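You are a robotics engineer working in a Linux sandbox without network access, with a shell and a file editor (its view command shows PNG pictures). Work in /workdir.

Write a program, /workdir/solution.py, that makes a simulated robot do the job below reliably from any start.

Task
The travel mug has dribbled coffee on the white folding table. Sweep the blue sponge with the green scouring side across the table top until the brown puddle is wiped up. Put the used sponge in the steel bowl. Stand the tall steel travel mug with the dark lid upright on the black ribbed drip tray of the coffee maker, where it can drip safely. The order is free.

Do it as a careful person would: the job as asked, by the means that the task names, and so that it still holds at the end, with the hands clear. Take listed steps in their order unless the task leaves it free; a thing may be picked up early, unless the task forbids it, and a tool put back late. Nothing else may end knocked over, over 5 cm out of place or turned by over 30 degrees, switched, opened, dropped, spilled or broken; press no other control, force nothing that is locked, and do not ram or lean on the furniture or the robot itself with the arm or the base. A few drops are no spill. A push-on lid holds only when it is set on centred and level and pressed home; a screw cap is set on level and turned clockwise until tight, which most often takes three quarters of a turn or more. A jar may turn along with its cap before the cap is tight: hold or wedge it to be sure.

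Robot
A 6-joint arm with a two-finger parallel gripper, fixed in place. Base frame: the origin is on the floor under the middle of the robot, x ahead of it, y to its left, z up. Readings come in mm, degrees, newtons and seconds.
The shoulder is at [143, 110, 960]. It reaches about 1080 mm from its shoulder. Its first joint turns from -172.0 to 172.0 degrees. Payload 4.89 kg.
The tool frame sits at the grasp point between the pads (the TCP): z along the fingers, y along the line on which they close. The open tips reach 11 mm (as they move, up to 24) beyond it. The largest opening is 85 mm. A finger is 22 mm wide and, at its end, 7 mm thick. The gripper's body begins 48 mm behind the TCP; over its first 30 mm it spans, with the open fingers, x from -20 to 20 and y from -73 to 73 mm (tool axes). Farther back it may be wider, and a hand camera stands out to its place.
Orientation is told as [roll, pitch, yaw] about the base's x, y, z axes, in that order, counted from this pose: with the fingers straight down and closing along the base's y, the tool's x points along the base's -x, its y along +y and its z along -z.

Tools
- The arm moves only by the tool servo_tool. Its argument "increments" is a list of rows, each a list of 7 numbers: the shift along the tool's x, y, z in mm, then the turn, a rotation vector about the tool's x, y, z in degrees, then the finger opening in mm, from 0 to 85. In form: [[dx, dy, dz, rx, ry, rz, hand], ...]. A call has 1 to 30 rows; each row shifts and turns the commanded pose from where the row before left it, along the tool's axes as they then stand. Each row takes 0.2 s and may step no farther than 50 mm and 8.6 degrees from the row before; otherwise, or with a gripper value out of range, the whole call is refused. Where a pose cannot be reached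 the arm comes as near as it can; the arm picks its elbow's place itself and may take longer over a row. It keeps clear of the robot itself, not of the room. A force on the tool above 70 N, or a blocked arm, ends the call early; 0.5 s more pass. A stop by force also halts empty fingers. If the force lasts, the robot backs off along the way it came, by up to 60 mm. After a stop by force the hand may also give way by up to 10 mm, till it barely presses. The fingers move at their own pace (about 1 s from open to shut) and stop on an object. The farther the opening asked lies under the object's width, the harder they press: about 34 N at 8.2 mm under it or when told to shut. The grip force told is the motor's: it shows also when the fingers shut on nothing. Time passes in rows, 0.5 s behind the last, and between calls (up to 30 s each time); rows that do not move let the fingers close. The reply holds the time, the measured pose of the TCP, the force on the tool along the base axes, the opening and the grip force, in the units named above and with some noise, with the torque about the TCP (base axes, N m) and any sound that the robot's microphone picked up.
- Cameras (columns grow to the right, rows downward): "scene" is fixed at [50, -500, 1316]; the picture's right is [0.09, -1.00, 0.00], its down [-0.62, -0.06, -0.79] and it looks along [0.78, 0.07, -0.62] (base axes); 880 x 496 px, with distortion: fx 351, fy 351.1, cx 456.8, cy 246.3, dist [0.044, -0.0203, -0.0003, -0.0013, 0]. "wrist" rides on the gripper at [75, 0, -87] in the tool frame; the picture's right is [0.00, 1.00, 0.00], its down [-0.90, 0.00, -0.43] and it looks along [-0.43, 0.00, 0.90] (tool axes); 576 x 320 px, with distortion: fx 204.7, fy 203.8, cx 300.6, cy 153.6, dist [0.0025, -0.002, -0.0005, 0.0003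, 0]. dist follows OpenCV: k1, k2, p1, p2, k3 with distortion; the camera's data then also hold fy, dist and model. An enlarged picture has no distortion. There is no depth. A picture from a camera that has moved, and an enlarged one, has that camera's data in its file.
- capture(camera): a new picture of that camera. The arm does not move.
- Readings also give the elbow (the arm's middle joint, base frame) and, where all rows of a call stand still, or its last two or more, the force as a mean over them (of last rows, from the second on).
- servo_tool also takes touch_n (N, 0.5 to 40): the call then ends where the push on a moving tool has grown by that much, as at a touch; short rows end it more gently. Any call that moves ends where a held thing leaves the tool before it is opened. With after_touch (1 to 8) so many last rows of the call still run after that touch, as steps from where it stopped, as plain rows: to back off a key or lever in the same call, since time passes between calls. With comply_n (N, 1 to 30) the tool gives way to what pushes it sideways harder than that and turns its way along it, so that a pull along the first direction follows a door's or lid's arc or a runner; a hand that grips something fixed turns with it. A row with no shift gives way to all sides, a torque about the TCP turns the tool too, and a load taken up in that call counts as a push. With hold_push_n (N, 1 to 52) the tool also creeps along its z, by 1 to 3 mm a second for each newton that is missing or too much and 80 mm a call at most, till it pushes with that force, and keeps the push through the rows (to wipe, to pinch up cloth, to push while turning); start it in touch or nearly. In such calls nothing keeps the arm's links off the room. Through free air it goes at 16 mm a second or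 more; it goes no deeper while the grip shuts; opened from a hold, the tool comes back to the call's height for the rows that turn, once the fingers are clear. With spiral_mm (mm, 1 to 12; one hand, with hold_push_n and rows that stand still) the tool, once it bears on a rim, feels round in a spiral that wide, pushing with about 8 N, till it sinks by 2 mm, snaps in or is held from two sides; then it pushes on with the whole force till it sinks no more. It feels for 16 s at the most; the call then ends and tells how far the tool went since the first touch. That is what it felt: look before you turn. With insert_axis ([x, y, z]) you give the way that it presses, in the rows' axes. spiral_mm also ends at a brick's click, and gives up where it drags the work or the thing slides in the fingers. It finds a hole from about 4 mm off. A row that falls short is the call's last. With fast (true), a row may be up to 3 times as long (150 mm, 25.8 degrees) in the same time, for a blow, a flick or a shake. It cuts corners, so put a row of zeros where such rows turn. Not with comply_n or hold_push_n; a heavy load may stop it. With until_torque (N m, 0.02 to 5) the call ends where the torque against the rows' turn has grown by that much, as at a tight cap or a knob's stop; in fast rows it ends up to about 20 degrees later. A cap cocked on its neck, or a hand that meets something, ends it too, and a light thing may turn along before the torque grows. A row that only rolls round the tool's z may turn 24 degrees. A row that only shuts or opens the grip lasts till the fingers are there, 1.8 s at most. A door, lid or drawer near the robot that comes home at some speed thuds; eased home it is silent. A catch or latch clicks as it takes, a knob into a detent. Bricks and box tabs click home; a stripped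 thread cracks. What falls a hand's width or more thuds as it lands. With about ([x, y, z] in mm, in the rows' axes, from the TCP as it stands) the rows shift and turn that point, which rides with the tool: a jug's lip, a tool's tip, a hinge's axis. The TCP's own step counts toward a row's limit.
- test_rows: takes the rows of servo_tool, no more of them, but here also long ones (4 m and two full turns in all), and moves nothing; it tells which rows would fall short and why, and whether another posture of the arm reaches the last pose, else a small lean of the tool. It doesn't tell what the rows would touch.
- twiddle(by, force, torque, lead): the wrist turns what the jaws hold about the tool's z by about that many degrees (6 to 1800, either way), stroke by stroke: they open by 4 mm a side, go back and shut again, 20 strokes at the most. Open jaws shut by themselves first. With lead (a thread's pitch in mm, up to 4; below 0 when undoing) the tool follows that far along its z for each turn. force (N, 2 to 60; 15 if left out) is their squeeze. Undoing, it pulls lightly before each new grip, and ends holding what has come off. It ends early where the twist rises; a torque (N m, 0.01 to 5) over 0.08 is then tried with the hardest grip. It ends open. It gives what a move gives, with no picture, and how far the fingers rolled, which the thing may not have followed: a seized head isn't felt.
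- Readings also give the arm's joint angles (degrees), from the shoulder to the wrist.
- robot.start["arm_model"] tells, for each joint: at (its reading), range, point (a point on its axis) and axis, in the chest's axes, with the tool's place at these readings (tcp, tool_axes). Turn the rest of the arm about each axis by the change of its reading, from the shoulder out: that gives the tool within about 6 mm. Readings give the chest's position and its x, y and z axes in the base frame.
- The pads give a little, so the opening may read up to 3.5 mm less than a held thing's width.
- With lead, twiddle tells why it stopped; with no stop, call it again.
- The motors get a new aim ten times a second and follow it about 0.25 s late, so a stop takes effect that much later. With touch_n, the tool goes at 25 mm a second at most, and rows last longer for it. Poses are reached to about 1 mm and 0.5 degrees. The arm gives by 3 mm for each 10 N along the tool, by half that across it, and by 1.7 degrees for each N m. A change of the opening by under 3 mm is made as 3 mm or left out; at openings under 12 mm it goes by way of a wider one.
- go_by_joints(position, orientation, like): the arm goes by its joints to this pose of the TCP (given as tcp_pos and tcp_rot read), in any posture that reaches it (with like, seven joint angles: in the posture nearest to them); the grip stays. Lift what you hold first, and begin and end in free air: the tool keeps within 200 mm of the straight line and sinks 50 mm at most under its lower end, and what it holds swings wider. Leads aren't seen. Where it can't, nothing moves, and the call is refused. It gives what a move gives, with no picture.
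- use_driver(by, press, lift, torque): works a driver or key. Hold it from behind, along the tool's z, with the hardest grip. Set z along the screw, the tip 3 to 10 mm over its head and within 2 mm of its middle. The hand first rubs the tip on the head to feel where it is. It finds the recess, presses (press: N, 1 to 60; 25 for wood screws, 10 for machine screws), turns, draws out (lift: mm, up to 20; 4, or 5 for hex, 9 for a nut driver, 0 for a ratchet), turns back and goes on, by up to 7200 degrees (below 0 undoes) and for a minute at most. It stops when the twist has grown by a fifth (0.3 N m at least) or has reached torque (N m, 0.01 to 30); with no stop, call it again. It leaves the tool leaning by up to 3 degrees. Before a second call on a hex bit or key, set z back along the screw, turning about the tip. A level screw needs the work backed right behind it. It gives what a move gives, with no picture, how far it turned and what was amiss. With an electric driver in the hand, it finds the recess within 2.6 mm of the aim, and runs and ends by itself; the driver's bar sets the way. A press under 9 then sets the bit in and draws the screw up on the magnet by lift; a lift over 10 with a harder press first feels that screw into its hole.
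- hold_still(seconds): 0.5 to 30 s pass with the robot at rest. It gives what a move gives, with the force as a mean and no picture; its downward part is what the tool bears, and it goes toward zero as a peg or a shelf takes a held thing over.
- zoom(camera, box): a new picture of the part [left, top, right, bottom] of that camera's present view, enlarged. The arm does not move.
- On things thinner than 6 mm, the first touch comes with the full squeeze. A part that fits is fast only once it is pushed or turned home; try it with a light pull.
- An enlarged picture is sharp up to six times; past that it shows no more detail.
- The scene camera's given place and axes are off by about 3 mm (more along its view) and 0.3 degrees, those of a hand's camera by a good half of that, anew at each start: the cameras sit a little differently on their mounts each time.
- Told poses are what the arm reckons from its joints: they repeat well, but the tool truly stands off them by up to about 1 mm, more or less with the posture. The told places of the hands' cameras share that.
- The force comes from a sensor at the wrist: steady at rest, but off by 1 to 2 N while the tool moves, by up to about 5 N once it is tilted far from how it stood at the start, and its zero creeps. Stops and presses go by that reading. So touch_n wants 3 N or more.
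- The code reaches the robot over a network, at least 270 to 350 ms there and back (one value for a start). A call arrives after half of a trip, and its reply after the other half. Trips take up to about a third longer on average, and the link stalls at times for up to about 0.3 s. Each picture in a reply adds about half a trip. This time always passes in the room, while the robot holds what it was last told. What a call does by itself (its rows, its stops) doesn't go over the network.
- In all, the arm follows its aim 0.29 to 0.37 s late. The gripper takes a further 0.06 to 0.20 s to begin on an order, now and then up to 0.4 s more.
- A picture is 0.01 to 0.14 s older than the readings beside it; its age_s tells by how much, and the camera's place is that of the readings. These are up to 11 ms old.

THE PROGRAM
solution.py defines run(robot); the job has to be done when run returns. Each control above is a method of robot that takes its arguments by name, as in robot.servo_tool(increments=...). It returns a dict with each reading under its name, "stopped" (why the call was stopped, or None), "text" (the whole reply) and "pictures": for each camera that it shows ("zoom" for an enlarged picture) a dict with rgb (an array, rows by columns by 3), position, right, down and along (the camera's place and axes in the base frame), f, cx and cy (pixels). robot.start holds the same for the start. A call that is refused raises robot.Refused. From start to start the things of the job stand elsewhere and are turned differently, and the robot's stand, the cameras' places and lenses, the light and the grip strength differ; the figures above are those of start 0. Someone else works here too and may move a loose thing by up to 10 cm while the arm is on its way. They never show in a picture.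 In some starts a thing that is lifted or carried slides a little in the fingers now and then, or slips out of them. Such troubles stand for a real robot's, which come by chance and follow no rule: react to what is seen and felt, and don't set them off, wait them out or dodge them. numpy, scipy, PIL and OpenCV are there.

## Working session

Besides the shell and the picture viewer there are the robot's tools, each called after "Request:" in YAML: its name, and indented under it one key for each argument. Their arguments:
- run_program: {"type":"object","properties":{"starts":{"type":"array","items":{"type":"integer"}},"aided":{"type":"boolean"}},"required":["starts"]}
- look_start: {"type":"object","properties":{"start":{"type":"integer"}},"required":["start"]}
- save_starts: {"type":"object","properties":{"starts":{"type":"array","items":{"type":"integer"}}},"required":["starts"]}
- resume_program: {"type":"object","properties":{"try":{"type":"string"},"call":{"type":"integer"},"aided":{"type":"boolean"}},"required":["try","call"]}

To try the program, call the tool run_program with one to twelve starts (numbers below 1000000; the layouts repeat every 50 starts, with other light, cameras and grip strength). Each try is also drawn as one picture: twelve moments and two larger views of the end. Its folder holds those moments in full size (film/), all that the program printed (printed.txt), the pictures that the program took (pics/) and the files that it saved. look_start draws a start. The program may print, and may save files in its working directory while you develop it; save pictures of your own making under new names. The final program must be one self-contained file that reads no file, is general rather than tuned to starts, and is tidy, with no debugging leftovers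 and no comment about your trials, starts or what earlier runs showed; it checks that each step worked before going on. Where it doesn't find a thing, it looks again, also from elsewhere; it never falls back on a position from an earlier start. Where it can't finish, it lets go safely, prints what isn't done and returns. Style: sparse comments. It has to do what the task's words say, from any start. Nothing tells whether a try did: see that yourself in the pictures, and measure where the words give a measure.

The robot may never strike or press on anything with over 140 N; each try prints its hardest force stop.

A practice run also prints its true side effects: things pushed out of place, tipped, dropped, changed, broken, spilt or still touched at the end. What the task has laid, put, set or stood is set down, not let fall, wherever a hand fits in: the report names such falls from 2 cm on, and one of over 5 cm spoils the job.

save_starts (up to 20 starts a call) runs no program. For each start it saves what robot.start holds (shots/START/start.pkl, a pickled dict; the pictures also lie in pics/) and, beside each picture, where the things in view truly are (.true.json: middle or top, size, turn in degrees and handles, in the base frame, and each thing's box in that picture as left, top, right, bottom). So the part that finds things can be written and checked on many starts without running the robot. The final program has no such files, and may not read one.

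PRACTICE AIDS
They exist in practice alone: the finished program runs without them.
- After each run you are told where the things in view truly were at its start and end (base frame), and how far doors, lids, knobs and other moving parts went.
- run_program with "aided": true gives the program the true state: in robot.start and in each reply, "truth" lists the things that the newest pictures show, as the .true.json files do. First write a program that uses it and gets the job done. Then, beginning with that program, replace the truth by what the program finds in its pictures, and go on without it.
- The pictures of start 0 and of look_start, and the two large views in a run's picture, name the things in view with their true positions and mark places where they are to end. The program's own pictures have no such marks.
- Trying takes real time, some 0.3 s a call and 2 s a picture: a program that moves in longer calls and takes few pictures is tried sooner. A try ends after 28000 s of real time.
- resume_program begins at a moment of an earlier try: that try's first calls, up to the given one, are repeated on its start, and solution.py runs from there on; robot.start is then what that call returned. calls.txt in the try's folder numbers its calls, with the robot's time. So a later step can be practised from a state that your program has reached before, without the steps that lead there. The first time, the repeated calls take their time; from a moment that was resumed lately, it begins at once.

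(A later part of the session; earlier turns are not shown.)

Request:
run_program:
  starts: [7,8,9,10,11,12,13,14,15,16]
  aided: true

```text
start 7: the program ran to its end; ended at 109 s after 56 calls; force stops 0; side effects: none; picture: runs/008_start7/film.png
truly, at the start (base frame, mm): sponge middle [301.0, -520.0, 736.0]; steel bowl middle [781.0, -429.0, 760.0], turned -49.0 degrees; travel mug middle [693.0, -594.0, 806.0], turned 135.0 degrees; coffee maker drip tray top [428.0, -795.0, 820.0], turned -135.0 degrees; coffee maker lid middle [426.0, -793.0, 1128.0], turned to -0.0 degrees (shut 0.0, open 80.0)
truly, at the end (base frame, mm): sponge middle [795.0, -438.0, 755.0]; steel bowl middle [793.0, -434.0, 760.0], turned -48.0 degrees; travel mug middle [421.0, -788.0, 900.0], turned 136.0 degrees; travel mug lid middle [421.0, -788.0, 968.0], turned 136.0 degrees; coffee maker lid middle [426.0, -793.0, 1128.0], turned to -0.0 degrees (shut 0.0, open 80.0); pod coffee maker middle [433.0, -878.0, 971.0], turned -135.0 degrees; coffee pod middle [329.0, -831.0, 750.0], turned -151.0 degrees; pod drawer middle [413.0, -866.0, 735.0], slid to 0.0 (shut 0.0, open 240.0); pod drawer stand middle [442.0, -894.0, 759.0], turned -135.0 degrees; coffee maker water tank middle [414.0, -984.0, 932.0], turned -135.0 degrees; medium cup key middle [499.0, -866.0, 1146.0], slid to -0.0 (shut 0.0, open 2.0); small cup key middle [532.0, -832.0, 1146.0], slid to -0.0 (shut 0.0, open 2.0); silicone trivet middle [650.0, -594.0, 723.0], turned 135.0 degrees; can of dog food chicken middle [260.0, -1106.0, 970.0], turned -113.0 degrees
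truly, parts that move: coffee maker lid turns from 0 (shut) to 80 (open) degrees: -0 at the start, -0 to -0 on the way, -0 at the end; pod drawer slides from 0 (shut) to 240 (open) mm: 0 at the start, 0 to 0 on the way, 0 at the end; microwave start key slides from 0 (shut) to 2 (open) mm: -0 at the start, -0 to -0 on the way, -0 at the end; microwave time dial turns from 0 (shut) to 270 (open) degrees: 0 at the start, 0 to 0 on the way, 0 at the end; microwave stop key slides from 0 (shut) to 2 (open) mm: -0 at the start, -0 to -0 on the way, -0 at the end; small cup key slides from 0 (shut) to 2 (open) mm: -0 at the start, -0 to -0 on the way, -0 at the end; medium cup key slides from 0 (shut) to 2 (open) mm: -0 at the start, -0 to -0 on the way, -0 at the end

start 8: the program ran to its end; ended at 113 s after 56 calls; force stops 0; side effects: none; picture: runs/008_start8/film.png
truly, at the start (base frame, mm): sponge middle [229.0, -544.0, 736.0]; steel bowl middle [758.0, -242.0, 760.0], turned 152.0 degrees; travel mug middle [658.0, -559.0, 806.0], turned 135.0 degrees; coffee maker drip tray top [393.0, -760.0, 820.0], turned -135.0 degrees; travel mug lid middle [658.0, -559.0, 874.0], turned 135.0 degrees; microwave time dial middle [898.0, -37.0, 892.0], turned to 0.0 degrees (shut 0.0, open 270.0)
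truly, at the end (base frame, mm): sponge middle [761.0, -246.0, 756.0]; steel bowl middle [758.0, -242.0, 760.0], turned 152.0 degrees; travel mug middle [385.0, -753.0, 900.0], turned 134.0 degrees; coffee maker drip tray top [393.0, -760.0, 820.0], turned -135.0 degrees; travel mug lid middle [385.0, -753.0, 968.0], turned 134.0 degrees; coffee maker lid middle [391.0, -758.0, 1128.0], turned to -0.0 degrees (shut 0.0, open 80.0); pod coffee maker middle [398.0, -842.0, 971.0], turned -135.0 degrees; coffee pod middle [293.0, -795.0, 750.0], turned -151.0 degrees; pod drawer middle [378.0, -831.0, 735.0], slid to 0.0 (shut 0.0, open 240.0); pod drawer stand middle [407.0, -859.0, 759.0], turned -135.0 degrees; coffee maker water tank middle [378.0, -948.0, 932.0], turned -135.0 degrees; medium cup key middle [464.0, -830.0, 1146.0], slid to -0.0 (shut 0.0, open 2.0); small cup key middle [497.0, -797.0, 1146.0], slid to -0.0 (shut 0.0, open 2.0); coffee maker power key middle [542.0, -830.0, 1146.0], slid to -0.0 (shut 0.0, open 2.0); silicone trivet middle [615.0, -559.0, 723.0], turned 135.0 degrees; can of dog food chicken middle [224.0, -1070.0, 970.0], turned -113.0 degrees
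truly, parts that move: microwave time dial turns from 0 (shut) to 270 (open) degrees: 0 at the start, 0 to 0 on the way, 0 at the end; coffee maker lid turns from 0 (shut) to 80 (open) degrees: -0 at the start, -0 to -0 on the way, -0 at the end; small cup key slides from 0 (shut) to 2 (open) mm: -0 at the start, -0 to -0 on the way, -0 at the end; medium cup key slides from 0 (shut) to 2 (open) mm: -0 at the start, -0 to -0 on the way, -0 at the end; pod drawer slides from 0 (shut) to 240 (open) mm: 0 at the start, 0 to 0 on the way, 0 at the end; microwave start key slides from 0 (shut) to 2 (open) mm: -0 at the start, -0 to -0 on the way, -0 at the end; microwave stop key slides from 0 (shut) to 2 (open) mm: -0 at the start, -0 to -0 on the way, -0 at the end; coffee maker power key slides from 0 (shut) to 2 (open) mm: -0 at the start, -0 to -0 on the way, -0 at the end

start 9: the program ran to its end; ended at 124 s after 58 calls; force stops 0; side effects: none; picture: runs/008_start9/film.png
truly, at the start (base frame, mm): sponge middle [343.0, -339.0, 736.0]; steel bowl middle [728.0, -217.0, 760.0], turned 56.0 degrees; travel mug middle [587.0, -559.0, 806.0], turned 135.0 degrees; coffee maker drip tray top [322.0, -760.0, 820.0], turned -135.0 degrees; coffee maker lid middle [320.0, -758.0, 1128.0], turned to -0.0 degrees (shut 0.0, open 80.0); small cup key middle [426.0, -797.0, 1146.0], slid to -0.0 (shut 0.0, open 2.0); coffee pod middle [323.0, -695.0, 750.0], turned 135.0 degrees; pod coffee maker middle [327.0, -842.0, 971.0], turned -135.0 degrees; coffee pod middle [273.0, -745.0, 750.0], turned 172.0 degrees; coffee pod middle [223.0, -795.0, 750.0], turned -151.0 degrees; travel mug lid middle [587.0, -559.0, 874.0], turned 135.0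 degrees
truly, at the end (base frame, mm): sponge middle [732.0, -220.0, 754.0]; steel bowl middle [728.0, -217.0, 760.0], turned 56.0 degrees; travel mug middle [314.0, -753.0, 900.0], turned 135.0 degrees; travel mug lid middle [314.0, -753.0, 968.0], turned 135.0 degrees; coffee maker lid middle [320.0, -758.0, 1128.0], turned to -0.0 degrees (shut 0.0, open 80.0); coffee pod middle [223.0, -795.0, 750.0], turned -151.0 degrees; pod coffee maker middle [327.0, -842.0, 971.0], turned -135.0 degrees; pod drawer middle [307.0, -831.0, 735.0], slid to 0.0 (shut 0.0, open 240.0); pod drawer stand middle [336.0, -859.0, 759.0], turned -135.0 degrees; coffee maker water tank middle [308.0, -948.0, 932.0], turned -135.0 degrees; small cup key middle [426.0, -797.0, 1146.0], slid to -0.0 (shut 0.0, open 2.0); silicone trivet middle [545.0, -559.0, 723.0], turned 135.0 degrees; can of dog food chicken middle [154.0, -1070.0, 970.0], turned -113.0 degrees
truly, parts that move: coffee maker lid turns from 0 (shut) to 80 (open) degrees: -0 at the start, -0 to -0 on the way, -0 at the end; small cup key slides from 0 (shut) to 2 (open) mm: -0 at the start, -0 to -0 on the way, -0 at the end; microwave time dial turns from 0 (shut) to 270 (open) degrees: 0 at the start, 0 to 0 on the way, 0 at the end; microwave start key slides from 0 (shut) to 2 (open) mm: -0 at the start, -0 to -0 on the way, -0 at the end; microwave stop key slides from 0 (shut) to 2 (open) mm: -0 at the start, -0 to -0 on the way, -0 at the end; pod drawer slides from 0 (shut) to 240 (open) mm: 0 at the start, 0 to 0 on the way, 0 at the end

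start 10: the program ran to its end; ended at 112 s after 56 calls; force stops 0; side effects: none; picture: runs/008_start10/film.png
truly, at the start (base frame, mm): sponge middle [268.0, -515.0, 736.0]; steel bowl middle [892.0, -402.0, 760.0], turned -169.0 degrees; travel mug middle [658.0, -559.0, 806.0], turned 135.0 degrees; coffee maker drip tray top [393.0, -760.0, 820.0], turned -135.0 degrees; coffee maker lid middle [391.0, -758.0, 1128.0], turned to -0.0 degrees (shut 0.0, open 80.0); small cup key middle [497.0, -797.0, 1146.0], slid to -0.0 (shut 0.0, open 2.0); medium cup key middle [464.0, -830.0, 1146.0], slid to -0.0 (shut 0.0, open 2.0); pod coffee maker middle [398.0, -842.0, 971.0], turned -135.0 degrees; large cup key middle [431.0, -863.0, 1146.0], slid to -0.0 (shut 0.0, open 2.0); coffee pod middle [394.0, -695.0, 750.0], turned 135.0 degrees; coffee maker power key middle [542.0, -830.0, 1146.0], slid to -0.0 (shut 0.0, open 2.0); coffee pod middle [344.0, -745.0, 750.0], turned 172.0 degrees; travel mug lid middle [658.0, -559.0, 874.0], turned 135.0 degrees; coffee pod middle [293.0, -795.0, 750.0], turned -151.0 degrees
truly, at the end (base frame, mm): sponge middle [897.0, -409.0, 754.0]; steel bowl middle [892.0, -402.0, 760.0], turned -169.0 degrees; travel mug middle [385.0, -754.0, 900.0], turned 135.0 degrees; coffee maker drip tray top [393.0, -760.0, 820.0], turned -135.0 degrees; travel mug lid middle [385.0, -754.0, 968.0], turned 135.0 degrees; coffee pod middle [344.0, -745.0, 750.0], turned 172.0 degrees; coffee pod middle [394.0, -695.0, 750.0], turned 135.0 degrees; coffee maker lid middle [391.0, -758.0, 1128.0], turned to -0.0 degrees (shut 0.0, open 80.0); coffee pod middle [293.0, -795.0, 750.0], turned -151.0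 degrees; pod coffee maker middle [398.0, -842.0, 971.0], turned -135.0 degrees; coffee pod middle [243.0, -846.0, 750.0], turned -114.0 degrees; pod drawer middle [378.0, -831.0, 735.0], slid to 0.0 (shut 0.0, open 240.0); pod drawer stand middle [407.0, -859.0, 759.0], turned -135.0 degrees; coffee maker water tank middle [378.0, -948.0, 932.0], turned -135.0 degrees; medium cup key middle [464.0, -830.0, 1146.0], slid to -0.0 (shut 0.0, open 2.0); large cup key middle [431.0, -863.0, 1146.0], slid to -0.0 (shut 0.0, open 2.0)
truly, parts that move: coffee maker lid turns from 0 (shut) to 80 (open) degrees: -0 at the start, -0 to -0 on the way, -0 at the end; small cup key slides from 0 (shut) to 2 (open) mm: -0 at the start, -0 to -0 on the way, -0 at the end; medium cup key slides from 0 (shut) to 2 (open) mm: -0 at the start, -0 to -0 on the way, -0 at the end; large cup key slides from 0 (shut) to 2 (open) mm: -0 at the start, -0 to -0 on the way, -0 at the end; coffee maker power key slides from 0 (shut) to 2 (open) mm: -0 at the start, -0 to -0 on the way, -0 at the end; microwave time dial turns from 0 (shut) to 270 (open) degrees: 0 at the start, 0 to 0 on the way, 0 at the end; pod drawer slides from 0 (shut) to 240 (open) mm: 0 at the start, 0 to 0 on the way, 0 at the end; microwave start key slides from 0 (shut) to 2 (open) mm: -0 at the start, -0 to -0 on the way, -0 at the end

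start 11: the program ran to its end; ended at 109 s after 56 calls; force stops 0; side effects: none; picture: runs/008_start11/film.png
truly, at the start (base frame, mm): sponge middle [442.0, -357.0, 736.0]; steel bowl middle [773.0, -401.0, 760.0], turned 73.0 degrees; travel mug middle [658.0, -559.0, 806.0], turned 135.0 degrees; coffee maker drip tray top [393.0, -760.0, 820.0], turned -135.0 degrees; microwave time dial middle [898.0, -37.0, 892.0], turned to 0.0 degrees (shut 0.0, open 270.0); microwave start key middle [883.0, -58.0, 812.0], slid to -0.0 (shut 0.0, open 2.0)
truly, at the end (base frame, mm): sponge middle [776.0, -404.0, 755.0]; steel bowl middle [773.0, -401.0, 760.0], turned 73.0 degrees; travel mug middle [386.0, -752.0, 900.0], turned 135.0 degrees; travel mug lid middle [386.0, -752.0, 968.0], turned 135.0 degrees; coffee pod middle [394.0, -695.0, 750.0], turned 135.0 degrees; coffee maker lid middle [391.0, -758.0, 1128.0], turned to -0.0 degrees (shut 0.0, open 80.0); coffee pod middle [293.0, -795.0, 750.0], turned -151.0 degrees; pod coffee maker middle [398.0, -842.0, 971.0], turned -135.0 degrees; pod drawer middle [378.0, -831.0, 735.0], slid to 0.0 (shut 0.0, open 240.0); pod drawer stand middle [407.0, -859.0, 759.0], turned -135.0 degrees; coffee maker water tank middle [378.0, -948.0, 932.0], turned -135.0 degrees; medium cup key middle [464.0, -830.0, 1146.0], slid to -0.0 (shut 0.0, open 2.0); large cup key middle [431.0, -863.0, 1146.0], slid to -0.0 (shut 0.0, open 2.0); small cup key middle [497.0, -797.0, 1146.0], slid to -0.0 (shut 0.0, open 2.0); coffee maker power key middle [542.0, -830.0, 1146.0], slid to -0.0 (shut 0.0, open 2.0); silicone trivet middle [615.0, -559.0, 723.0], turned 135.0 degrees
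truly, parts that move: microwave time dial turns from 0 (shut) to 270 (open) degrees: 0 at the start, 0 to 0 on the way, 0 at the end; microwave start key slides from 0 (shut) to 2 (open) mm: -0 at the start, -0 to -0 on the way, -0 at the end; coffee maker lid turns from 0 (shut) to 80 (open) degrees: -0 at the start, -0 to -0 on the way, -0 at the end; pod drawer slides from 0 (shut) to 240 (open) mm: 0 at the start, 0 to 0 on the way, 0 at the end; medium cup key slides from 0 (shut) to 2 (open) mm: -0 at the start, -0 to -0 on the way, -0 at the end; large cup key slides from 0 (shut) to 2 (open) mm: -0 at the start, -0 to -0 on the way, -0 at the end; small cup key slides from 0 (shut) to 2 (open) mm: -0 at the start, -0 to -0 on the way, -0 at the end; coffee maker power key slides from 0 (shut) to 2 (open) mm: -0 at the start, -0 to -0 on the way, -0 at the end

start 12: the program ran to its end; ended at 107 s after 56 calls; force stops 0; side effects: none; picture: runs/008_start12/film.png
truly, at the start (base frame, mm): sponge middle [361.0, -566.0, 736.0]; steel bowl middle [870.0, -349.0, 760.0], turned 128.0 degrees; travel mug middle [693.0, -523.0, 806.0], turned 135.0 degrees; coffee maker drip tray top [428.0, -724.0, 820.0], turned -135.0 degrees; travel mug lid middle [693.0, -523.0, 874.0], turned 135.0 degrees; coffee maker lid middle [426.0, -723.0, 1128.0], turned to -0.0 degrees (shut 0.0, open 80.0); silicone trivet middle [651.0, -523.0, 723.0], turned 135.0 degrees; pod coffee maker middle [433.0, -807.0, 971.0], turned -135.0 degrees; coffee pod middle [429.0, -660.0, 750.0], turned 135.0 degrees
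truly, at the end (base frame, mm): sponge middle [872.0, -352.0, 754.0]; steel bowl middle [870.0, -349.0, 760.0], turned 128.0 degrees; travel mug middle [419.0, -716.0, 900.0], turned 136.0 degrees; travel mug lid middle [419.0, -716.0, 968.0], turned 136.0 degrees; coffee pod middle [379.0, -710.0, 750.0], turned 172.0 degrees; coffee pod middle [329.0, -760.0, 750.0], turned -151.0 degrees; coffee maker lid middle [426.0, -723.0, 1128.0], turned to -0.0 degrees (shut 0.0, open 80.0); pod coffee maker middle [433.0, -807.0, 971.0], turned -135.0 degrees; pod drawer middle [413.0, -795.0, 735.0], slid to 0.0 (shut 0.0, open 240.0); pod drawer stand middle [442.0, -824.0, 759.0], turned -135.0 degrees; coffee maker water tank middle [414.0, -913.0, 932.0], turned -135.0 degrees; silicone trivet middle [651.0, -523.0, 723.0], turned 135.0 degrees; can of dog food chicken middle [260.0, -1035.0, 970.0], turned -113.0 degrees
truly, parts that move: coffee maker lid turns from 0 (shut) to 80 (open) degrees: -0 at the start, -0 to -0 on the way, -0 at the end; pod drawer slides from 0 (shut) to 240 (open) mm: 0 at the start, 0 to 0 on the way, 0 at the end; microwave start key slides from 0 (shut) to 2 (open) mm: -0 at the start, -0 to -0 on the way, -0 at the end; microwave time dial turns from 0 (shut) to 270 (open) degrees: 0 at the start, 0 to 0 on the way, 0 at the end; microwave stop key slides from 0 (shut) to 2 (open) mm: -0 at the start, -0 to -0 on the way, -0 at the end

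start 13: the program ran to its end; ended at 111 s after 56 calls; force stops 0; side effects: none; picture: runs/008_start13/film.png
truly, at the start (base frame, mm): sponge middle [247.0, -575.0, 736.0]; steel bowl middle [873.0, -316.0, 760.0], turned 175.0 degrees; travel mug middle [622.0, -523.0, 806.0], turned 135.0 degrees; coffee maker drip tray top [357.0, -724.0, 820.0], turned -135.0 degrees; coffee maker lid middle [356.0, -723.0, 1128.0], turned to -0.0 degrees (shut 0.0, open 80.0); coffee pod middle [308.0, -710.0, 750.0], turned 172.0 degrees; coffee pod middle [258.0, -760.0, 750.0], turned -151.0 degrees; pod coffee maker middle [363.0, -807.0, 971.0], turned -135.0 degrees
truly, at the end (base frame, mm): sponge middle [876.0, -320.0, 755.0]; steel bowl middle [873.0, -316.0, 760.0], turned 175.0 degrees; travel mug middle [350.0, -717.0, 900.0], turned 135.0 degrees; travel mug lid middle [350.0, -717.0, 968.0], turned 135.0 degrees; coffee pod middle [258.0, -760.0, 750.0], turned -151.0 degrees; coffee maker lid middle [356.0, -723.0, 1128.0], turned to -0.0 degrees (shut 0.0, open 80.0); pod coffee maker middle [363.0, -807.0, 971.0], turned -135.0 degrees; pod drawer middle [343.0, -795.0, 735.0], slid to 0.0 (shut 0.0, open 240.0); pod drawer stand middle [371.0, -824.0, 759.0], turned -135.0 degrees; coffee maker water tank middle [343.0, -913.0, 932.0], turned -135.0 degrees; silicone trivet middle [580.0, -523.0, 723.0], turned 135.0 degrees; can of dog food chicken middle [189.0, -1035.0, 970.0], turned -113.0 degrees
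truly, parts that move: coffee maker lid turns from 0 (shut) to 80 (open) degrees: -0 at the start, -0 to -0 on the way, -0 at the end; microwave time dial turns from 0 (shut) to 270 (open) degrees: 0 at the start, 0 to 0 on the way, 0 at the end; pod drawer slides from 0 (shut) to 240 (open) mm: 0 at the start, 0 to 0 on the way, 0 at the end; microwave start key slides from 0 (shut) to 2 (open) mm: -0 at the start, -0 to -0 on the way, -0 at the end; microwave stop key slides from 0 (shut) to 2 (open) mm: -0 at the start, -0 to -0 on the way, -0 at the end

start 14: the program ran to its end; ended at 107 s after 56 calls; force stops 0; side effects: none; picture: runs/008_start14/film.png
truly, at the start (base frame, mm): sponge middle [474.0, -369.0, 736.0]; steel bowl middle [750.0, -236.0, 760.0], turned 120.0 degrees; travel mug middle [658.0, -559.0, 806.0], turned 135.0 degrees; coffee maker drip tray top [393.0, -760.0, 820.0], turned -135.0 degrees; travel mug lid middle [658.0, -559.0, 874.0], turned 135.0 degrees
truly, at the end (base frame, mm): sponge middle [754.0, -239.0, 755.0]; steel bowl middle [750.0, -236.0, 760.0], turned 120.0 degrees; travel mug middle [385.0, -752.0, 900.0], turned 135.0 degrees; travel mug lid middle [385.0, -752.0, 968.0], turned 135.0 degrees; coffee pod middle [344.0, -745.0, 750.0], turned 172.0 degrees; coffee maker lid middle [391.0, -758.0, 1128.0], turned to -0.0 degrees (shut 0.0, open 80.0); coffee pod middle [293.0, -795.0, 750.0], turned -151.0 degrees; pod coffee maker middle [398.0, -842.0, 971.0], turned -135.0 degrees; pod drawer middle [378.0, -831.0, 735.0], slid to 0.0 (shut 0.0, open 240.0); pod drawer stand middle [407.0, -859.0, 759.0], turned -135.0 degrees; coffee maker water tank middle [378.0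, -948.0, 932.0], turned -135.0 degrees; silicone trivet middle [615.0, -559.0, 723.0], turned 135.0 degrees; can of dog food chicken middle [224.0, -1070.0, 970.0], turned -113.0 degrees
truly, parts that move: microwave time dial turns from 0 (shut) to 270 (open) degrees: 0 at the start, 0 to 0 on the way, 0 at the end; coffee maker lid turns from 0 (shut) to 80 (open) degrees: -0 at the start, -0 to -0 on the way, -0 at the end; microwave start key slides from 0 (shut) to 2 (open) mm: -0 at the start, -0 to -0 on the way, -0 at the end; microwave stop key slides from 0 (shut) to 2 (open) mm: -0 at the start, -0 to -0 on the way, -0 at the end; pod drawer slides from 0 (shut) to 240 (open) mm: 0 at the start, 0 to 0 on the way, 0 at the end

start 15: the program ran to its end; ended at 110 s after 56 calls; force stops 0; side effects: none; picture: runs/008_start15/film.png
truly, at the start (base frame, mm): sponge middle [546.0, -467.0, 736.0]; steel bowl middle [851.0, -313.0, 760.0], turned 174.0 degrees; travel mug middle [693.0, -594.0, 806.0], turned 135.0 degrees; coffee maker drip tray top [428.0, -795.0, 820.0], turned -135.0 degrees
truly, at the end (base frame, mm): sponge middle [853.0, -316.0, 755.0]; steel bowl middle [851.0, -313.0, 760.0], turned 174.0 degrees; travel mug middle [420.0, -789.0, 900.0], turned 135.0 degrees; travel mug lid middle [420.0, -789.0, 968.0], turned 135.0 degrees; coffee pod middle [329.0, -831.0, 750.0], turned -151.0 degrees; coffee maker lid middle [426.0, -793.0, 1128.0], turned to -0.0 degrees (shut 0.0, open 80.0); pod coffee maker middle [433.0, -878.0, 971.0], turned -135.0 degrees; coffee pod middle [279.0, -881.0, 750.0], turned -114.0 degrees; pod drawer middle [413.0, -866.0, 735.0], slid to 0.0 (shut 0.0,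 open 240.0); pod drawer stand middle [442.0, -894.0, 759.0], turned -135.0 degrees; coffee maker water tank middle [414.0, -984.0, 932.0], turned -135.0 degrees; medium cup key middle [499.0, -866.0, 1146.0], slid to -0.0 (shut 0.0, open 2.0); large cup key middle [466.0, -899.0, 1146.0], slid to -0.0 (shut 0.0, open 2.0); small cup key middle [532.0, -832.0, 1146.0], slid to -0.0 (shut 0.0, open 2.0); coffee maker power key middle [577.0, -866.0, 1146.0], slid to -0.0 (shut 0.0, open 2.0); silicone trivet middle [651.0, -594.0, 723.0], turned 135.0 degrees
truly, parts that move: coffee maker lid turns from 0 (shut) to 80 (open) degrees: -0 at the start, -0 to -0 on the way, -0 at the end; pod drawer slides from 0 (shut) to 240 (open) mm: 0 at the start, 0 to 0 on the way, 0 at the end; microwave start key slides from 0 (shut) to 2 (open) mm: -0 at the start, -0 to -0 on the way, -0 at the end; microwave time dial turns from 0 (shut) to 270 (open) degrees: 0 at the start, 0 to 0 on the way, 0 at the end; microwave stop key slides from 0 (shut) to 2 (open) mm: -0 at the start, -0 to -0 on the way, -0 at the end; small cup key slides from 0 (shut) to 2 (open) mm: -0 at the start, -0 to -0 on the way, -0 at the end; coffee maker power key slides from 0 (shut) to 2 (open) mm: -0 at the start, -0 to -0 on the way, -0 at the end; medium cup key slides from 0 (shut) to 2 (open) mm: -0 at the start, -0 to -0 on the way, -0 at the end

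start 16: the program ran to its end; ended at 107 s after 56 calls; force stops 0; side effects: none; picture: runs/008_start16/film.png
truly, at the start (base frame, mm): sponge middle [350.0, -419.0, 736.0]; steel bowl middle [750.0, -243.0, 760.0], turned 47.0 degrees; travel mug middle [622.0, -523.0, 806.0], turned 135.0 degrees; coffee maker drip tray top [357.0, -724.0, 820.0], turned -135.0 degrees; coffee maker lid middle [356.0, -723.0, 1128.0], turned to -0.0 degrees (shut 0.0, open 80.0); travel mug lid middle [622.0, -523.0, 874.0], turned 135.0 degrees; coffee pod middle [358.0, -660.0, 750.0], turned 135.0 degrees; pod coffee maker middle [363.0, -807.0, 971.0], turned -135.0 degrees; silicone trivet middle [580.0, -523.0, 723.0], turned 135.0 degrees; coffee pod middle [308.0, -710.0, 750.0], turned 172.0 degrees
truly, at the end (base frame, mm): sponge middle [753.0, -245.0, 755.0]; steel bowl middle [750.0, -243.0, 760.0], turned 47.0 degrees; travel mug middle [352.0, -718.0, 900.0], turned 135.0 degrees; coffee maker drip tray top [357.0, -724.0, 820.0], turned -135.0 degrees; travel mug lid middle [352.0, -718.0, 969.0], turned 135.0 degrees; coffee maker lid middle [356.0, -723.0, 1128.0], turned to -0.0 degrees (shut 0.0, open 80.0); pod coffee maker middle [363.0, -807.0, 971.0], turned -135.0 degrees; coffee pod middle [258.0, -760.0, 750.0], turned -151.0 degrees; pod drawer middle [343.0, -795.0, 735.0], slid to 0.0 (shut 0.0, open 240.0); pod drawer stand middle [371.0, -824.0, 759.0], turned -135.0 degrees; coffee maker water tank middle [343.0, -913.0, 932.0], turned -135.0 degrees; silicone trivet middle [580.0, -523.0, 723.0], turned 135.0 degrees; can of dog food chicken middle [189.0, -1035.0, 970.0], turned -113.0 degrees
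truly, parts that move: coffee maker lid turns from 0 (shut) to 80 (open) degrees: -0 at the start, -0 to -0 on the way, -0 at the end; microwave time dial turns from 0 (shut) to 270 (open) degrees: 0 at the start, 0 to 0 on the way, 0 at the end; pod drawer slides from 0 (shut) to 240 (open) mm: 0 at the start, 0 to 0 on the way, 0 at the end; microwave start key slides from 0 (shut) to 2 (open) mm: -0 at the start, -0 to -0 on the way, -0 at the end; microwave stop key slides from 0 (shut) to 2 (open) mm: -0 at the start, -0 to -0 on the way, -0 at the end
```

```bash
cd /workdir/runs; f(){ sed -e 's/  */ /g; s/\[ /[/g' | cut -c1-150; }; for i in 7 8 9 10 11 12 13 14 15 16; do echo "== $i: mug rel/tilt:" $(grep '## travel' 008_start$i/log.txt | tail -n +2 | sed -e 's/.*rel//; s/None//' | tr -s ' ' | tail -2) "| stops:" $(grep -c stopped 008_start$i/log.txt) refused $(grep -c refused 008_start$i/log.txt) "| bowl moves" $(grep -c '## steel' 008_start$i/log.txt); done; grep -B3 '## steel' 008_start7/log.txt | f | tail -9; grep -A5 -E 'dip|refused' 008_start9/log.txt | f | grep -v '##' | head -14
```

```text
== 7: mug rel/tilt: [-41.8 -0.2 -0.7] 0 [-42.1 -0.3 0.1] 0 | stops: 2 refused 0 | bowl moves 3
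== 8: mug rel/tilt: [-41.3 0.5 -0.4] 0 [-41.6 0.4 -0.5] 0 | stops: 2 refused 0 | bowl moves 1
== 9: mug rel/tilt: [-38.2 -0. -0.4] 1 [-38.1 -0.1 -0.5] 1 | stops: 2 refused 0 | bowl moves 1
== 10: mug rel/tilt: [-38.5 0.3 -1.1] 1 [-39.1 0.5 -1.2] 0 | stops: 2 refused 0 | bowl moves 1
== 11: mug rel/tilt: [-38.9 0.3 -1.1] 0 [-39.2 -0.1 -0.7] 0 | stops: 2 refused 0 | bowl moves 1
== 12: mug rel/tilt: [-38.7 0.4 -1. ] 0 [-38.4 0.6 -1.6] 0 | stops: 2 refused 0 | bowl moves 1
== 13: mug rel/tilt: [-38.2 -0.2 0.2] 0 [-38.1 -0. -0. ] 0 | stops: 2 refused 0 | bowl moves 1
== 14: mug rel/tilt: [-38.9 0.8 -1.1] 0 [-39. -0.2 -0.9] 0 | stops: 2 refused 0 | bowl moves 1
== 15: mug rel/tilt: [-39.3 -0.4 0.6] 0 [-39.3 -0.9 0. ] 0 | stops: 2 refused 0 | bowl moves 1
== 16: mug rel/tilt: [-45.8 -0.9 1.8] 0 [-46. -0.8 1.8] 0 | stops: 2 refused 0 | bowl moves 1
 ## sponge [547. -280. 735.] rel [1.2 1.2 18.1] None 752.0
go [654.3 -384.9 753.6] err [-0.8 1.7 -1.1] [-0.2 -0.1 0. ] q [-44 46 0 87 132 90 -89] F [-3.3, 2.5, 7.1] gap 44.3 7.2 t 26.9 
 ## sponge [652. -381. 736.] rel [-0.5 2.6 16.5] None 753.0
 ## steel bowl [787. -430. 760.] rel [-60.8 -127.7 -7.6] 0 None
--
 ## sponge [560. -266. 736.] rel [1.6 -0.7 18.1] None 753.0
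go [668.4 -370.7 754.6] err [-0.8 1.7 -0.7] [-0.2 -0.3 0. ] q [-42 46 0 86 132 90 -87] F [-3.1, 2.1, 6.0] gap 44.3 7.7 t 35.0 
 ## sponge [666. -367. 736.] rel [-0.3 2.5 17.9] None 753.0
 ## steel bowl [793. -434. 760.] rel [-42.2 -134.8 -6.2] 0 None
dip 85
go [491.7 -307.5 900. ] err [0.4 -0.3 0.8] [-0.1 -0.3 -2.6] q [-50 13 0 113 126 90 175] F [1.2, -0.1, -0.5] gap 43.2 4.9 t 45.9 
go [654.4 -135.3 900. ] err [-0.2 -0.1 -0.6] [-0. 0. 0.] q [-25 21 0 103 129 92 -157] F [0.1, -0.2, -0.8] gap 43.2 5.3 t 57.0 
go [724.5 -213.1 859.8] err [-0.4 0.5 0.4] [0.1 -0.2 0.2] q [-28 34 0 89 128 92 -160] F [0.9, -0.1, -0.2] gap 43.2 5.0 t 59.2 
```

```bash
cd /workdir; ls; ls dev runs; cat dev/base.py dev/mv2.py dev/ex4.py dev/util.py dev/show.py; nproc; python -c "import cv2,scipy,numpy;print(cv2.__version__,scipy.__version__,numpy.__version__)"
```

```text
__pycache__
dev
pics
runs
shots
solution.py
start0
dev:
base.py
ex1.py
ex2.py
ex3.py
ex4.py
mv.py
mv2.py
show.py
util.py

runs:
002_start1
004_start0
005_start0
006_start1
006_start2
006_start3
006_start4
006_start5
006_start6
007_start25
007_start4
008_start10
008_start11
008_start12
008_start13
008_start14
008_start15
008_start16
008_start7
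008_start8
008_start9
import numpy as np, cv2
from scipy.spatial.transform import Rotation as Rot
R0=np.diag([-1.,1.,-1.])
def rot_of(rpy): return Rot.from_euler('xyz',rpy,degrees=True).as_matrix()@R0
def rpy_of(R): return Rot.from_matrix(R@R0).as_euler('xyz',degrees=True)
def unit(v): v=np.asarray(v,float); return v/np.linalg.norm(v)
def aim(head,dip,cam_up=True):
    h,d=np.radians(head),np.radians(dip)
    z=np.array([np.cos(h)*np.cos(d),np.sin(h)*np.cos(d),-np.sin(d)])
    x=np.array([np.cos(h)*np.sin(d),np.sin(h)*np.sin(d),np.cos(d)])
    if not cam_up: x=-x
    return np.column_stack([x,np.cross(z,x),z])
class Cam:
    def __init__(s,p):
        s.rgb=p.get('rgb'); s.c=np.array(p['position'],float)
        s.R=np.array([p['right'],p['down'],p['along']],float)
        s.K=np.array([[p['f'],0,p['cx']],[0,p.get('fy',p['f']),p['cy']],[0,0,1.]])
        d=p.get('dist'); s.d=np.zeros(5) if d is None else np.array(d,float)
    def px(s,P):
        P=np.asarray(P,float); q=(P-s.c)@s.R.T
        x,y=q[...,0]/q[...,2],q[...,1]/q[...,2]; r=x*x+y*y; k1,k2,p1,p2,k3=s.d
        g=1+r*(k1+r*(k2+r*k3))
        return np.stack([s.K[0,0]*(x*g+2*p1*x*y+p2*(r+2*x*x))+s.K[0,2],s.K[1,1]*(y*g+p1*(r+2*y*y)+2*p2*x*y)+s.K[1,2]],-1)
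    def rays(s,uv):
        n=cv2.undistortPoints(np.asarray(uv,float).reshape(-1,1,2),s.K,s.d).reshape(-1,2)
        return np.c_[n,np.ones(len(n))]@s.R
    def hit(s,uv,z):
        r=s.rays(uv); return s.c+r*((z-s.c[2])/r[:,2])[:,None]
class Arm:
    def __init__(s,start):
        m=start['arm_model']; s.at=np.array(m['at']); s.rng=np.array(m['range'])
        c=np.array(start['chest position'])
        s.pt=np.array(m['point'])+c; s.ax=np.array(m['axis']); s.tcp=np.array(m['tcp'])+c; s.Rt=np.array(m['tool_axes']).T
    def fk(s,q):
        R=np.eye(3); t=np.zeros(3); pts=[]; axs=[]
        for i in range(7):
            pts.append(R@s.pt[i]+t); axs.append(R@s.ax[i])
            Ri=Rot.from_rotvec(s.ax[i]*np.radians(q[i]-s.at[i])).as_matrix()
            t=t+R@(s.pt[i]-Ri@s.pt[i]); R=R@Ri
        return R@s.tcp+t,R@s.Rt,np.array(pts),np.array(axs)
    def ik(s,p,R,q):
        q=np.array(q,float)
        for _ in range(100):
            p1,R1,pts,axs=s.fk(q)
            e=np.r_[p-p1,300*Rot.from_matrix(R@R1.T).as_rotvec()]
            if np.linalg.norm(e)<0.05: break
            J=np.vstack([np.cross(axs,p1-pts).T,300*axs.T])
            d=J.T@np.linalg.solve(J@J.T+100*np.eye(6),e)
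            q+=np.degrees(d*min(1,0.3/np.abs(d).max()))
        return q,np.linalg.norm(e)
U=np.array([1,1,0])/2**.5; V=np.array([1,-1,0])/2**.5; Z=np.array([0,0,1.])
import pickle
LOG=open('log.txt','w')
def log(*a): print(*a,file=LOG,flush=True)
def wrap(a): return (a+180)%360-180
def tr(r): return {t['name']:t for t in r['truth']}
class H:
    def __init__(s,robot):
        s.robot=robot; s.arm=Arm(robot.start); s.grip=85.; s.T={}; s.last={}; s.n=0; s.take(robot.start)
    def take(s,r):
        s.r=r; s.p=np.array(r['tcp_pos']); s.R=rot_of(r['tcp_rot']); s.q=np.array(r['joint angles']); s.note(r)
    def note(s,r):
        s.T.update(tr(r))
        for n in('sponge','steel bowl','travel mug'):
            if n in tr(r):
                t=s.T[n]; c=np.array(t['centre'])
                if n not in s.last or np.linalg.norm(c-s.last[n])>1.5:
                    log('    ##',n,c,'rel',np.round(s.R.T@(c-s.p),1),t.get('tilt'),t.get('top_z'))
                s.last[n]=c
    def look(s,tag,cam='wrist',box=None):
        r=s.robot.capture(camera=cam) if box is None else s.robot.zoom(camera=cam,box=box); s.note(r)
        pickle.dump((r['pictures'][cam if box is None else 'zoom'],dict(s.T),s.r['tcp_pos'],s.r['tcp_rot']),open(f'v_{s.n:02d}_{tag}.pkl','wb')); s.n+=1
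    def go(s,p=None,R=None,grip=None,step=40,deg=8,extra=0,**kw):
        p=s.p if p is None else np.array(p,float); R=s.R if R is None else R
        if grip is not None: s.grip=grip
        sw=Rot.align_vectors([R[:,2]],[s.R[:,2]])[0]
        tw=np.degrees(Rot.from_matrix((sw.as_matrix()@s.R).T@R).as_rotvec()[2])
        q,e=s.arm.ik(p,R,s.q+[0,0,0,0,0,0,tw])
        tw+=wrap(q[6])-q[6]
        n=int(max(1,np.ceil(np.linalg.norm(p-s.p)/step),np.ceil(np.hypot(np.degrees(sw.magnitude()),tw)/deg)))
        Rs=[Rot.from_rotvec(sw.as_rotvec()*i/n).as_matrix()@s.R@Rot.from_euler('z',tw*i/n,degrees=True).as_matrix() for i in range(n+1)]
        rows=[[*(Rs[i].T@(p-s.p)/n),*Rot.from_matrix(Rs[i].T@Rs[i+1]).as_rotvec(degrees=True),s.grip] for i in range(n)]
        rows+=[[0,0,0,0,0,0,s.grip]]*extra
        rows=[[float(x) for x in r] for r in rows]
        for i in range(0,len(rows),30):
            r=s.robot.servo_tool(increments=rows[i:i+30],**kw)
            if r['stopped']: break
        log('go',np.round(p,1),'err',np.round(np.array(r['tcp_pos'])-p,1),np.round(Rot.from_matrix(R.T@rot_of(r['tcp_rot'])).as_rotvec(degrees=True),1),'q',np.round(r['joint angles']).astype(int),'F',r['wrist_force'],'gap',r['finger_gap'],r['gripper_force'],'t',r['time_s'],(r['stopped'] or '')[:80])
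        s.take(r); return r
    def joints(s,q):
        p,R,_,_=s.arm.fk(q)
        try: r=s.robot.go_by_joints(position=p.tolist(),orientation=rpy_of(R).tolist(),like=[float(x) for x in q])
        except s.robot.Refused as e: log('refused',e); return False
        log('joints',np.round(q),np.round(p),'->',r['joint angles'],r['tcp_pos'],r['time_s'],r['stopped']); s.take(r); return True
def run(robot):
    h=H(robot); T=h.T; look=h.look
    o=np.array(T['coffee maker drip tray']['top']); o[2]=0
    W=lambda u,v,z:o+u*U+v*V+z*Z
    P=lambda a,r,z:[60+r*np.cos(np.radians(a)),r*np.sin(np.radians(a)),z]
    h.go(P(-25,540,1100),aim(-30,72,False)); look('s1')
    h.go(P(-60,500,1080),aim(-55,72,False)); look('s2'); look('s2z',box=[130,50,418,210])
    for k in range(3):
        s=T['sponge']; c=np.array(s['corners']); e1,e2=c[1]-c[0],c[2]-c[1]
        e=e1 if np.linalg.norm(e1[:2])>np.linalg.norm(e2[:2]) else e2
        hd=(np.degrees(np.arctan2(e[1],e[0]))+45+90)%180-90-45
        p=np.array(s['centre']); R=aim(hd,90,False)
        if k==0: h.go([p[0],p[1],900]-50*V,R)
        h.go([p[0],p[1],810],R); look('sponge')
        if np.linalg.norm(np.array(T['sponge']['centre'])-p)<3: break
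    h.go([p[0],p[1],754],step=15)
    h.go(grip=42,extra=2)
    h.go([p[0],p[1],790],step=15)
    R=aim(-135,90,True)
    h.go(W(440,-280,800),R)
    h.go(W(450,-280,750),step=15)
    for u,v in((450,-130),(430,-130),(430,-280),(470,-280),(470,-130)): h.go(W(u,v,h.p[2]+0.5),step=20)
    h.go(W(450,-200,920)-75*R[:,0],R,step=20); look('wiped',box=[170,0,430,144])
    for k in range(3):
        b=np.array(T['steel bowl']['centre']); b[2]=0
        q1=np.degrees(np.arctan2(b[1],b[0]-60))-8
        for dip in range(85,30,-5):
            R=aim(q1-22,dip,True); c=b+[0,0,800]
            if all(h.arm.ik(c+d*R[:,2]+15*unit(b-[60,0,0]),R,[q1,40,0,60,110,90,-158])[1]<0.1 for d in(35,-70)): break
        log('dip',dip)
        f=unit(R[:,2]*[1,1,0])
        if k==0: h.go(W(440,-200,900),aim(q1-22,90,True))
        h.go(b-110*f+[0,0,900],R); look('bowl')
        if np.linalg.norm(np.array(T['steel bowl']['centre'])[:2]-b[:2])<3: break
    h.go(c-60*R[:,2]); look('bowl2')
    h.go(c+10*R[:,2],step=15); h.go(c+55*R[:,2],step=4,touch_n=3)
    h.go(grip=85,extra=1)
    h.go(c-70*R[:,2],step=25); h.go(b-90*f+[0,0,920]); look('inbowl')
    h.go([450,-350,1080],aim(-45,90,False),grip=85)
    R=aim(-45,0,True); p=W(330,-150,1050)
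    q,e=h.arm.ik(p,R,[-55,0,0,110,20,-90,0]); log(q,e)
    if not h.joints(q):
        q0=h.q.copy()
        for t in(0.35,0.7,1): h.joints(q0+(q-q0)*t)
    h.go(W(60,-160,950),aim(-55,25,True)); look('tray')
    m=np.array(T['travel mug']['centre']); m[2]=0
    h.go(m-170*V+[0,0,980],aim(-45,25,True))
    h.go(m-100*V+[0,0,960],aim(-45,30,True)); look('mugtop')
    for k in range(3):
        m=np.array(T['travel mug']['centre']); m[2]=0
        h.go(m-110*V+[0,0,900],aim(-45,10,True)); look('mug10')
        h.go(m-80*V+[0,0,845],aim(-45,0,True)); look('mug0')
        if np.linalg.norm(np.array(T['travel mug']['centre'])[:2]-m[:2])<3: break
    R=aim(-45,0,True)
    h.go(m+[0,0,845],R,step=10,touch_n=5)
    h.go(grip=55,extra=2); look('mugheld')
    h.go(m+[0,0,858],R,step=5)
    h.go(W(220,-70,858),R,step=20)
    h.go(W(150,-170,858),R,step=20)
    h.go(W(150,-170,953),R,step=20); h.go(W(0,-120,953),R,step=20)
    h.go(W(0,-10,953),R,step=10,touch_n=6); look('mugheld2')
    h.go(W(0,-10,925),R,step=3,touch_n=4)
    h.go(grip=85,extra=2)
    h.go(h.p-110*V,step=15); look('done')
from base import *
import json,glob,pickle
def load(path):
    p=json.load(open(path.replace('.png','.json'))); p['rgb']=cv2.imread(path)[:,:,::-1].copy(); return p
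def plane(cam,o,a,b,ar,br,res,grid=20,gam=1.0):
    aa,bb=np.meshgrid(np.arange(ar[0],ar[1],res),np.arange(br[1],br[0],-res))
    m=cam.px(o+aa[...,None]*a+bb[...,None]*b).astype(np.float32)
    im=cv2.remap(cam.rgb[:,:,::-1],m[...,0],m[...,1],cv2.INTER_CUBIC)
    im=(255*(im/255.)**gam).astype(np.uint8); ov=im.copy()
    for x in range(int(np.ceil(ar[0]/grid))*grid,ar[1],grid):
        c=int((x-ar[0])/res); cv2.line(ov,(c,0),(c,9999),(255,255,0),1); cv2.putText(im,str(x),(c-10,12),0,0.35,(0,255,255)); cv2.putText(ov,str(x),(c-10,12),0,0.35,(0,255,255))
    for y in range(int(np.ceil(br[0]/grid))*grid,br[1],grid):
        r=int((br[1]-y)/res); cv2.line(ov,(0,r),(9999,r),(255,255,0),1); cv2.putText(im,str(y),(0,r),0,0.35,(0,255,255)); cv2.putText(ov,str(y),(0,r),0,0.35,(0,255,255))
    return cv2.addWeighted(im,0.7,ov,0.3,0)
def sheet(ims,n,out='/tmp/a.png'):
    h=max(i.shape[0] for i in ims); w=max(i.shape[1] for i in ims)
    ims=[cv2.copyMakeBorder(i,0,h-i.shape[0],0,w-i.shape[1],0) for i in ims]
    while len(ims)%n: ims.append(0*ims[0])
    cv2.imwrite(out,np.vstack([np.hstack(ims[j:j+n]) for j in range(0,len(ims),n)]))
import sys; sys.path.insert(0,'/workdir/dev')
from util import *
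d=sys.argv[1]; pat=sys.argv[2] if len(sys.argv)>2 else '*wrist.png'; w=int(sys.argv[3]) if len(sys.argv)>3 else 400
sl=eval('slice(%s)'%sys.argv[4]) if len(sys.argv)>4 else slice(None)
ims=[]
for f in sorted(glob.glob(d+'/'+pat))[sl]:
    im=cv2.imread(f); im=cv2.resize(im,(w,int(w*im.shape[0]/im.shape[1])),interpolation=cv2.INTER_AREA)
    cv2.putText(im,f.split('/')[-1][:-4],(5,18),0,0.55,(255,0,255),2); ims.append(im)
sheet(ims,max(1,1600//w))
2
4.12.0 1.16.1 2.3.5
```

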